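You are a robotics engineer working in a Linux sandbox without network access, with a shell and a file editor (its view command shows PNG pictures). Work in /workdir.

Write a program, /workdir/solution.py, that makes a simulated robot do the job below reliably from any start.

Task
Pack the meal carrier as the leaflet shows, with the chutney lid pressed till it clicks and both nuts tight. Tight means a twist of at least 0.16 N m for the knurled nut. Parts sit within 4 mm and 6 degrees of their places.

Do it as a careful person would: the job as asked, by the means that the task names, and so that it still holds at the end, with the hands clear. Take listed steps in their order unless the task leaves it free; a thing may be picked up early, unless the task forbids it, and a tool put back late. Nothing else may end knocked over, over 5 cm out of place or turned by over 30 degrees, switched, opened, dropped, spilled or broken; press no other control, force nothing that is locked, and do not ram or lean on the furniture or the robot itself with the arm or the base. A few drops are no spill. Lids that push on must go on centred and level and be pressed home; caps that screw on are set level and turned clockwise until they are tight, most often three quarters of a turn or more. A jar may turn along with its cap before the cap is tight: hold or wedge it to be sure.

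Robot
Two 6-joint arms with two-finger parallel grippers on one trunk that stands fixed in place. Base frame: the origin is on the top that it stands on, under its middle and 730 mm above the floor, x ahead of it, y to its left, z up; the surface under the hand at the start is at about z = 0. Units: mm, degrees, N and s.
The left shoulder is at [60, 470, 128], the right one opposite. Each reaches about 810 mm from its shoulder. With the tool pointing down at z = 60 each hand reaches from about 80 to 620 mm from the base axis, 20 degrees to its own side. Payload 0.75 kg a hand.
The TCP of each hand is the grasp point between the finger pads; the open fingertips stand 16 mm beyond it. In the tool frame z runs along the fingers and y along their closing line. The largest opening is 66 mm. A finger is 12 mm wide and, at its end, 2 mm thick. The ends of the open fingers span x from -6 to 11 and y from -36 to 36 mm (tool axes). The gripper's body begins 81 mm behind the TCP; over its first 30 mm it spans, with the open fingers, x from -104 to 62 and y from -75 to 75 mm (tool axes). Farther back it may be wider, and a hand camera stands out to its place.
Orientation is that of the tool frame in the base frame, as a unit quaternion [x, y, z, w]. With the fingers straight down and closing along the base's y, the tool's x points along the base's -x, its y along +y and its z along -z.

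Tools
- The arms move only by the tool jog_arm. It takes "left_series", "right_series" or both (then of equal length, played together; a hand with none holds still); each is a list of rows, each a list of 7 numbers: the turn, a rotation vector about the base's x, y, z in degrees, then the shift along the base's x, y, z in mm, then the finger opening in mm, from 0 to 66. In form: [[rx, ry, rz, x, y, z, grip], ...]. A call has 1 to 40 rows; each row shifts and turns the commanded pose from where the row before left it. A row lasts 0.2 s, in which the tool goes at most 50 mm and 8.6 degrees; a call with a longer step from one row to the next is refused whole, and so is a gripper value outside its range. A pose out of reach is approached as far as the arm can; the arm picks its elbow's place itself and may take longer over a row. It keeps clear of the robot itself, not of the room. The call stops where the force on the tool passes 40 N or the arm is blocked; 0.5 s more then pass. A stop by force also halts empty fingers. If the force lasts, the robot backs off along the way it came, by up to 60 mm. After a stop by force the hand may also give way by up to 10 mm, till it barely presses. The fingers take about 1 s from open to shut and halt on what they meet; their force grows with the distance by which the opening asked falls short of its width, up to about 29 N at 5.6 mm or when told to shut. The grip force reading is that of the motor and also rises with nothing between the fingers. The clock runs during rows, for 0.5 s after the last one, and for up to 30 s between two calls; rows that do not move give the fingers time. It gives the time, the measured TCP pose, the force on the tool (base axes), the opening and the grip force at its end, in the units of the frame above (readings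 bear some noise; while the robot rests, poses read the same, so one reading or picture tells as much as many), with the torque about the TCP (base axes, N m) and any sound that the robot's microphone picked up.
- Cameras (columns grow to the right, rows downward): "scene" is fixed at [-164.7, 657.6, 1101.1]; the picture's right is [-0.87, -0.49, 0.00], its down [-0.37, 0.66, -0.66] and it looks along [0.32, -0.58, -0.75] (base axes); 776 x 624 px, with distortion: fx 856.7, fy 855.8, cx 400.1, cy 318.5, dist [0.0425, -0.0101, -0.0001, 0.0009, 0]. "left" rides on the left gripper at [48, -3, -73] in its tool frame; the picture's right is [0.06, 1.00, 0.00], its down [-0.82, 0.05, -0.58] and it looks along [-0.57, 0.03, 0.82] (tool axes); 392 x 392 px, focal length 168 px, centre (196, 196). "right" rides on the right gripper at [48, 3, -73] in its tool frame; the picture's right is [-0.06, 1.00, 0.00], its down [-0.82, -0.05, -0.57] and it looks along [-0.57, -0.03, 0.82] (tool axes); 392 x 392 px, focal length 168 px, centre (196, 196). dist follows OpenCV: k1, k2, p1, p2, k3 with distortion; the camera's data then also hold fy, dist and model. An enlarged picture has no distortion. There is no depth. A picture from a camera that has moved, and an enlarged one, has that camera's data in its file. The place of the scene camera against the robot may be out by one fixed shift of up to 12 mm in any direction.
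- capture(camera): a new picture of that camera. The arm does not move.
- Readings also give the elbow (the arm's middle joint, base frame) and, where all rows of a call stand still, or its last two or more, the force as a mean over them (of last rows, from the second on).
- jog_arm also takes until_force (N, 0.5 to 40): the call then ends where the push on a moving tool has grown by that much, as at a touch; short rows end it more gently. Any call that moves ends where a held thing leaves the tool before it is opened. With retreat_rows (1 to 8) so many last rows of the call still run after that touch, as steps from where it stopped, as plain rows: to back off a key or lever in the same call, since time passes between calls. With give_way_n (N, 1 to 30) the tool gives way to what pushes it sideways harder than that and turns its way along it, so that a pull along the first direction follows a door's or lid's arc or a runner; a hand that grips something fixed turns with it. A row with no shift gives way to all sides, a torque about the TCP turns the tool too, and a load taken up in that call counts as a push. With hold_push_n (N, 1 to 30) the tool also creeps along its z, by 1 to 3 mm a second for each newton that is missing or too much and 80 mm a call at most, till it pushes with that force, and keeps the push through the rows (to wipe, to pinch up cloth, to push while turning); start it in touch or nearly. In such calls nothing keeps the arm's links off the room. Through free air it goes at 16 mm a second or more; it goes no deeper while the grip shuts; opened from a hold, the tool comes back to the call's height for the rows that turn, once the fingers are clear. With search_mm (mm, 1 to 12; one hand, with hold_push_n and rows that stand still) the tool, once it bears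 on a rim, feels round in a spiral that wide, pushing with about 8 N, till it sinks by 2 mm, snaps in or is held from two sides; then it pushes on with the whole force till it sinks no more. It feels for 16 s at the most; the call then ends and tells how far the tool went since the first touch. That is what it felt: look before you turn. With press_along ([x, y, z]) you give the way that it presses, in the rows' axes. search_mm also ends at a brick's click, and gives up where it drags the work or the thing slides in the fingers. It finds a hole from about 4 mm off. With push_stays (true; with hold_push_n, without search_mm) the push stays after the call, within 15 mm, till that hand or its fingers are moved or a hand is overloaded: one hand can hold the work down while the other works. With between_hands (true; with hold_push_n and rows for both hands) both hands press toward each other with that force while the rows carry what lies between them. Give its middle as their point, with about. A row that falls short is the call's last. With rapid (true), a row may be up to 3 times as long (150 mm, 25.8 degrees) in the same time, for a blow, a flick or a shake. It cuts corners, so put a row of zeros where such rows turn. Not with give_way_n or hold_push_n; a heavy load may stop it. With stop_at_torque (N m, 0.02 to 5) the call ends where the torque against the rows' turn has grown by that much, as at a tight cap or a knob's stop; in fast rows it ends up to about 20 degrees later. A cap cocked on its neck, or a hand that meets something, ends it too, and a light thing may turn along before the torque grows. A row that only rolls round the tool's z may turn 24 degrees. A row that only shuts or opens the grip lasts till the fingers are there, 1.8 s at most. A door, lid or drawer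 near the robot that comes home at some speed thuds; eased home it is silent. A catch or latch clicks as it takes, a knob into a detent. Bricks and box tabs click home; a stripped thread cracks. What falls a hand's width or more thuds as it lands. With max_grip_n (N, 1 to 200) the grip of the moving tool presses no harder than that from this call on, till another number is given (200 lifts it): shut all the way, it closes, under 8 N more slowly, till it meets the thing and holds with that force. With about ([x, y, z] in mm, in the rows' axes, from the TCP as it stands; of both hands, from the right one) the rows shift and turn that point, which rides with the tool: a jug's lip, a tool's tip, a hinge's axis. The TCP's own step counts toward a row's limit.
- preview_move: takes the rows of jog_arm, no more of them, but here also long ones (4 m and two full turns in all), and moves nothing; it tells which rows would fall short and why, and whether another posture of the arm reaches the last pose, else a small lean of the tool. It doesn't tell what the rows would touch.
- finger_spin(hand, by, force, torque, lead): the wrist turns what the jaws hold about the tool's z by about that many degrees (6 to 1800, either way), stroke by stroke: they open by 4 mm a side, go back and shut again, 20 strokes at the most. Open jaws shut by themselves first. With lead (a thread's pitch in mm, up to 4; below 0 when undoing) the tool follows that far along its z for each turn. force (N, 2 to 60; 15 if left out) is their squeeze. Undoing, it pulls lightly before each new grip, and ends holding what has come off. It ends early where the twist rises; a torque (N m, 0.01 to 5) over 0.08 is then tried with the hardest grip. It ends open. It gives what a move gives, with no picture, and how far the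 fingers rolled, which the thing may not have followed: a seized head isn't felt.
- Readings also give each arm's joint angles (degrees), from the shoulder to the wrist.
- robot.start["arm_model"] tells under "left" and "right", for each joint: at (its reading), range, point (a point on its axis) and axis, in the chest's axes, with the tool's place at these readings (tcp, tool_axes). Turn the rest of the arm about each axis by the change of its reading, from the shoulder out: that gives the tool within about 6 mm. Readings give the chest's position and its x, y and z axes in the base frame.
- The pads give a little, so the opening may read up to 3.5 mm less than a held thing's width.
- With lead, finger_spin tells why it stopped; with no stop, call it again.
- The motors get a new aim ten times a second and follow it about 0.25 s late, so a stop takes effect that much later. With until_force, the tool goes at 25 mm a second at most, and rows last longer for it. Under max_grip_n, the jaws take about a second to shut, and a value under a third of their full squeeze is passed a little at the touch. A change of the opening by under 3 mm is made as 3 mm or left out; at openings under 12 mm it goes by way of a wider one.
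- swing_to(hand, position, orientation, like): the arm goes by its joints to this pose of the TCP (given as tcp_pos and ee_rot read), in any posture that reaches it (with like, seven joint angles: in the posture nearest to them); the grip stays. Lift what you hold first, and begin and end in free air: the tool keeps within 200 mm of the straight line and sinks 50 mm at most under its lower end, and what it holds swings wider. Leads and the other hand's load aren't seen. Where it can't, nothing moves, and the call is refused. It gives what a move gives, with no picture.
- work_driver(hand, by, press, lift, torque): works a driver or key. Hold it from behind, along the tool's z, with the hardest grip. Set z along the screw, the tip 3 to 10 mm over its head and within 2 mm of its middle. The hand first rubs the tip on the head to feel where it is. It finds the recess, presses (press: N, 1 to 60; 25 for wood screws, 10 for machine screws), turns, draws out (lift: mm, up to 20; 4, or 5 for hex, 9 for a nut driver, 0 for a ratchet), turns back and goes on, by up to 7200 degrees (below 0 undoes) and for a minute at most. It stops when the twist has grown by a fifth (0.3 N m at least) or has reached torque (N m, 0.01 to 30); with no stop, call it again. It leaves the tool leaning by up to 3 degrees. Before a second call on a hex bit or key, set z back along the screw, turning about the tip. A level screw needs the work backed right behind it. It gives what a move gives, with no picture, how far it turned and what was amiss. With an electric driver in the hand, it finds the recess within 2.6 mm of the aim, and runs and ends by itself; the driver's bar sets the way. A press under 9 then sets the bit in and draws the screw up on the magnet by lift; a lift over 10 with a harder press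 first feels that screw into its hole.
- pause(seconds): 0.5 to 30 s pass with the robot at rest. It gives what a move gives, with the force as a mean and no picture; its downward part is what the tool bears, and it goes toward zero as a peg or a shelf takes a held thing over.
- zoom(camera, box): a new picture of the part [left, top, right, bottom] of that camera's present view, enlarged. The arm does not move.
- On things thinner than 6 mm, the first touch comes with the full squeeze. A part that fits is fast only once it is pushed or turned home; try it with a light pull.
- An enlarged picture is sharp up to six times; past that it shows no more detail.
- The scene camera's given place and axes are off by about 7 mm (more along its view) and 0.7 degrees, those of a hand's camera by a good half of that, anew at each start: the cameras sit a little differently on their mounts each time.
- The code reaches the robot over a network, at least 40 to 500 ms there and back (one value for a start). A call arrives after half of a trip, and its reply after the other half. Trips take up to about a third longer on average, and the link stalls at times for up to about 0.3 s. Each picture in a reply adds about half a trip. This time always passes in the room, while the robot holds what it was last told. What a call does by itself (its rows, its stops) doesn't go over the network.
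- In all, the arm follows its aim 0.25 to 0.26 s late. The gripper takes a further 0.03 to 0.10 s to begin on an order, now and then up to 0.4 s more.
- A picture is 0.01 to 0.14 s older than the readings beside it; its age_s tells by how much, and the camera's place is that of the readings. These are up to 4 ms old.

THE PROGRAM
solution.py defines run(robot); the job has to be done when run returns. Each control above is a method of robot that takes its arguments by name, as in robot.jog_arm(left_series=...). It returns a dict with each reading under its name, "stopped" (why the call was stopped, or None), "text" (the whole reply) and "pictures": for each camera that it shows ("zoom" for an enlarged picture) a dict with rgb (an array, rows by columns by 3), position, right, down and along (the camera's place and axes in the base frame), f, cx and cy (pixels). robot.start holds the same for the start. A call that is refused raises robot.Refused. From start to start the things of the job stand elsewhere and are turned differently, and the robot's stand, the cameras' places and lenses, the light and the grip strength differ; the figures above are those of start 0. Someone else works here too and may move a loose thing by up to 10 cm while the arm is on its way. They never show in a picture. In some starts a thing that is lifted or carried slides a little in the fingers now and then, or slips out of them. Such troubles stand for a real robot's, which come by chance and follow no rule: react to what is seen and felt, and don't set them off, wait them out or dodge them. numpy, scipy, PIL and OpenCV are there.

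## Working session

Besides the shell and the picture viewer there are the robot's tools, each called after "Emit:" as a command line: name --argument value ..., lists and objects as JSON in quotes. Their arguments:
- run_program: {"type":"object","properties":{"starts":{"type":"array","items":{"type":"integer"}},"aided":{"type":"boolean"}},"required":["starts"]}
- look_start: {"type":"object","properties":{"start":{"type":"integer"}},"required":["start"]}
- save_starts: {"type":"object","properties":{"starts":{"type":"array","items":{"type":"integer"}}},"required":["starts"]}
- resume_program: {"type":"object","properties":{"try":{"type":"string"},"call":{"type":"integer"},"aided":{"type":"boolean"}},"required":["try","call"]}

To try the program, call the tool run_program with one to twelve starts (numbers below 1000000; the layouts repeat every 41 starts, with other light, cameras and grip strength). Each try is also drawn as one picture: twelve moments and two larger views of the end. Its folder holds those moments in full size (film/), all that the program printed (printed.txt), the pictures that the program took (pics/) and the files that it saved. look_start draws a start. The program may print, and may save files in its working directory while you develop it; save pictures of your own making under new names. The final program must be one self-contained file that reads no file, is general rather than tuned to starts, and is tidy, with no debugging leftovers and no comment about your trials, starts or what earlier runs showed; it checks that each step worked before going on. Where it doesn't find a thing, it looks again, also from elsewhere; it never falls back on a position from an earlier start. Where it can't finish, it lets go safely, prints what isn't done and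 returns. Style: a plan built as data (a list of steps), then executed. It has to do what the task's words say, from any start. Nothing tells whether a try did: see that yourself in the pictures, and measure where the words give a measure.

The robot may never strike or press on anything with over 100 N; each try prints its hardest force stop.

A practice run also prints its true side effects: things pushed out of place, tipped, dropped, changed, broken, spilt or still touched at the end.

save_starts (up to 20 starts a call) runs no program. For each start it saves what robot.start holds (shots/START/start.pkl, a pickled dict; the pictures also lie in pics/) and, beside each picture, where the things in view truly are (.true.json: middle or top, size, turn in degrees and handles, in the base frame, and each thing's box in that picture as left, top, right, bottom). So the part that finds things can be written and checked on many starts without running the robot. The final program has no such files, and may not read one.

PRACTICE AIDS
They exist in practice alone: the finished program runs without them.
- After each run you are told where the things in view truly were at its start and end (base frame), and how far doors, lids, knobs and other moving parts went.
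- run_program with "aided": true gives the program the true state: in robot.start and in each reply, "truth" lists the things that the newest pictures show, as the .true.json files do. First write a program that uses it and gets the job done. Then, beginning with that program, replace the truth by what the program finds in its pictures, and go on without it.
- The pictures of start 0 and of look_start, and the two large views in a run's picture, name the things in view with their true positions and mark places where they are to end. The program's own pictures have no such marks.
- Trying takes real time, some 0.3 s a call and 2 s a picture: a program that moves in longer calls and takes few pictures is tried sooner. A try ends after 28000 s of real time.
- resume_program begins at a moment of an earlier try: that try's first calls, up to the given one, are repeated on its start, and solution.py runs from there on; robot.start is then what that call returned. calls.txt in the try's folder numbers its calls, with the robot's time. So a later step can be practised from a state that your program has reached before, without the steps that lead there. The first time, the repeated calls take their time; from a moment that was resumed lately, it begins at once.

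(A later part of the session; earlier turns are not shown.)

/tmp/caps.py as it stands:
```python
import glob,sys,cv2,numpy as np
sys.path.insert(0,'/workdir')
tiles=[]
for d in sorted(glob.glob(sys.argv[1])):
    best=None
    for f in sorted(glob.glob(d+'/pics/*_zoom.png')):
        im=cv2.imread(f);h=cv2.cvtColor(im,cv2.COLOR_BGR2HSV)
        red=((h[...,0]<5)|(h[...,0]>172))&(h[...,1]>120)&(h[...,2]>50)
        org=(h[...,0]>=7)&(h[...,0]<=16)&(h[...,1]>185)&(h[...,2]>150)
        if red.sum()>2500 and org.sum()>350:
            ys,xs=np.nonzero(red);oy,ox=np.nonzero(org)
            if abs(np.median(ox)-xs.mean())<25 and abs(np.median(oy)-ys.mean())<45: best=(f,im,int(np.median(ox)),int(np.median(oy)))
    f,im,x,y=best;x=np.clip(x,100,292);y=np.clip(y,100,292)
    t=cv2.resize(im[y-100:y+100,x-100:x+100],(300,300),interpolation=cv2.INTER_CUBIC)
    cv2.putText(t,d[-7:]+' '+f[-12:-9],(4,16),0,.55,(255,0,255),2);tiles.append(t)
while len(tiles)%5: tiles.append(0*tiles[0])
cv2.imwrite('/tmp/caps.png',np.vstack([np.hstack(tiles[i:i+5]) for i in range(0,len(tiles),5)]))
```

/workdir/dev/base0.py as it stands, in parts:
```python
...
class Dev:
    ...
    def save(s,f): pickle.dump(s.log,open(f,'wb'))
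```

View /tmp/caps.png

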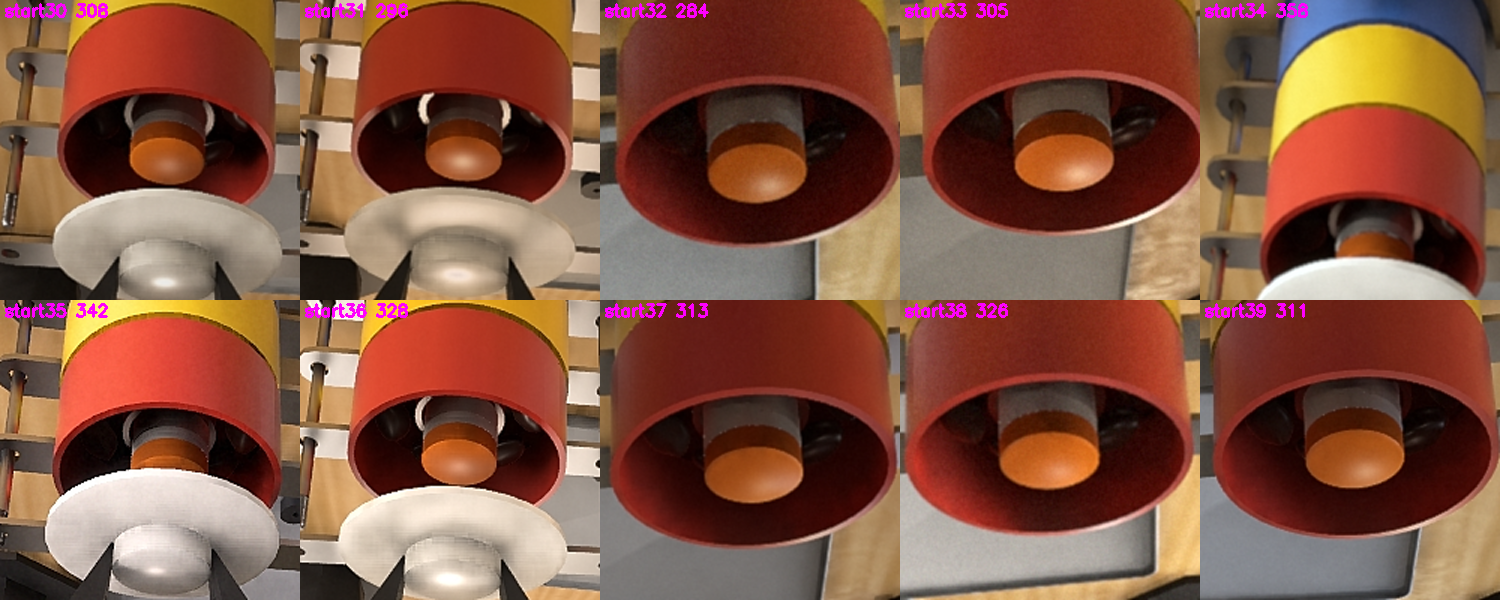

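Emit:
run_program --starts '[40]'

```text
start 40: the program ran to its end; ended at 1261 s after 633 calls; force stops 0; side effects: none; picture: runs/040_start40/film.png
truly, at the start (base frame, mm): meal carrier frame middle [354.0, -63.0, 84.0], turned -99.0 degrees; rice meal tin middle [238.0, 232.0, 25.0], turned -89.0 degrees; lentil meal tin middle [248.0, -361.0, 25.0], turned -88.0 degrees; date meal tin middle [388.0, 234.0, 25.0], turned -89.0 degrees; chutney pot middle [310.0, 98.0, 17.0], turned -89.0 degrees; meal carrier lid middle [382.0, -357.0, 12.0], turned -88.0 degrees; carrying handle middle [475.0, -339.0, 28.0], turned -88.0 degrees; carrier spoon middle [415.0, 95.0, 67.0], turned -89.0 degrees; chutney lid middle [210.0, 97.0, 12.0], turned -89.0 degrees; knurled nut middle [248.0, -225.0, 12.0], turned -88.0 degrees; knurled nut middle [348.0, -223.0, 12.0], turned -88.0 degrees; carrier parts tray middle [341.0, -323.0, 6.0], turned -88.0 degrees; meal tin tray middle [314.0, 198.0, 17.0], turned -89.0 degrees; meal carrier leaflet middle [621.0, -81.0, 133.0], turned -90.0 degrees
truly, at the end (base frame, mm): meal carrier frame middle [233.0, -42.0, 84.0], turned 177.0 degrees; rice meal tin middle [232.0, -56.0, 26.0], turned -3.0 degrees; lentil meal tin middle [232.0, -56.0, 68.0], turned 177.0 degrees; date meal tin middle [232.0, -56.0, 110.0], turned -3.0 degrees; meal carrier lid middle [233.0, -55.0, 139.0], turned -3.0 degrees; carrying handle middle [233.0, -55.0, 171.0], turned 177.0 degrees; carrier spoon middle [237.0, 17.0, 68.0], turned 176.0 degrees; knurled nut middle [305.0, -59.0, 160.0], turned -128.0 degrees; knurled nut middle [161.0, -52.0, 160.0], turned -141.0 degrees; meal tin tray middle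 [314.0, 198.0, 17.0], turned -89.0 degrees; carrier parts tray middle [341.0, -323.0, 6.0], turned -88.0 degrees
The meal carrier is packed.
```

```bash
cd /workdir && cmp solution.py runs/040_start40/solution.py && echo "final in place" && python /tmp/caps.py 'runs/040_start*' && python - <<'E'
from PIL import Image
a=Image.open('/workdir/runs/040_start40/film.png').crop((0,600,1280,1000));b=Image.open('/tmp/caps.png').crop((0,0,300,300))
im=Image.new('RGB',(1580,400));im.paste(a,(0,0));im.paste(b,(1280,0));im.save('/tmp/end40.png')
E
```

```text
final in place
```

View /tmp/end40.png

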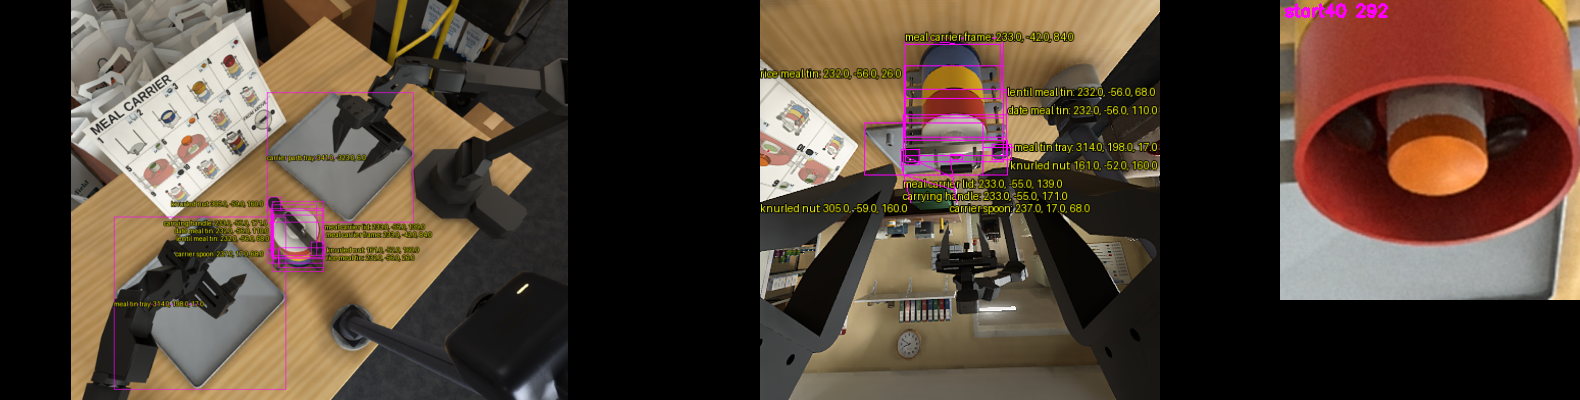

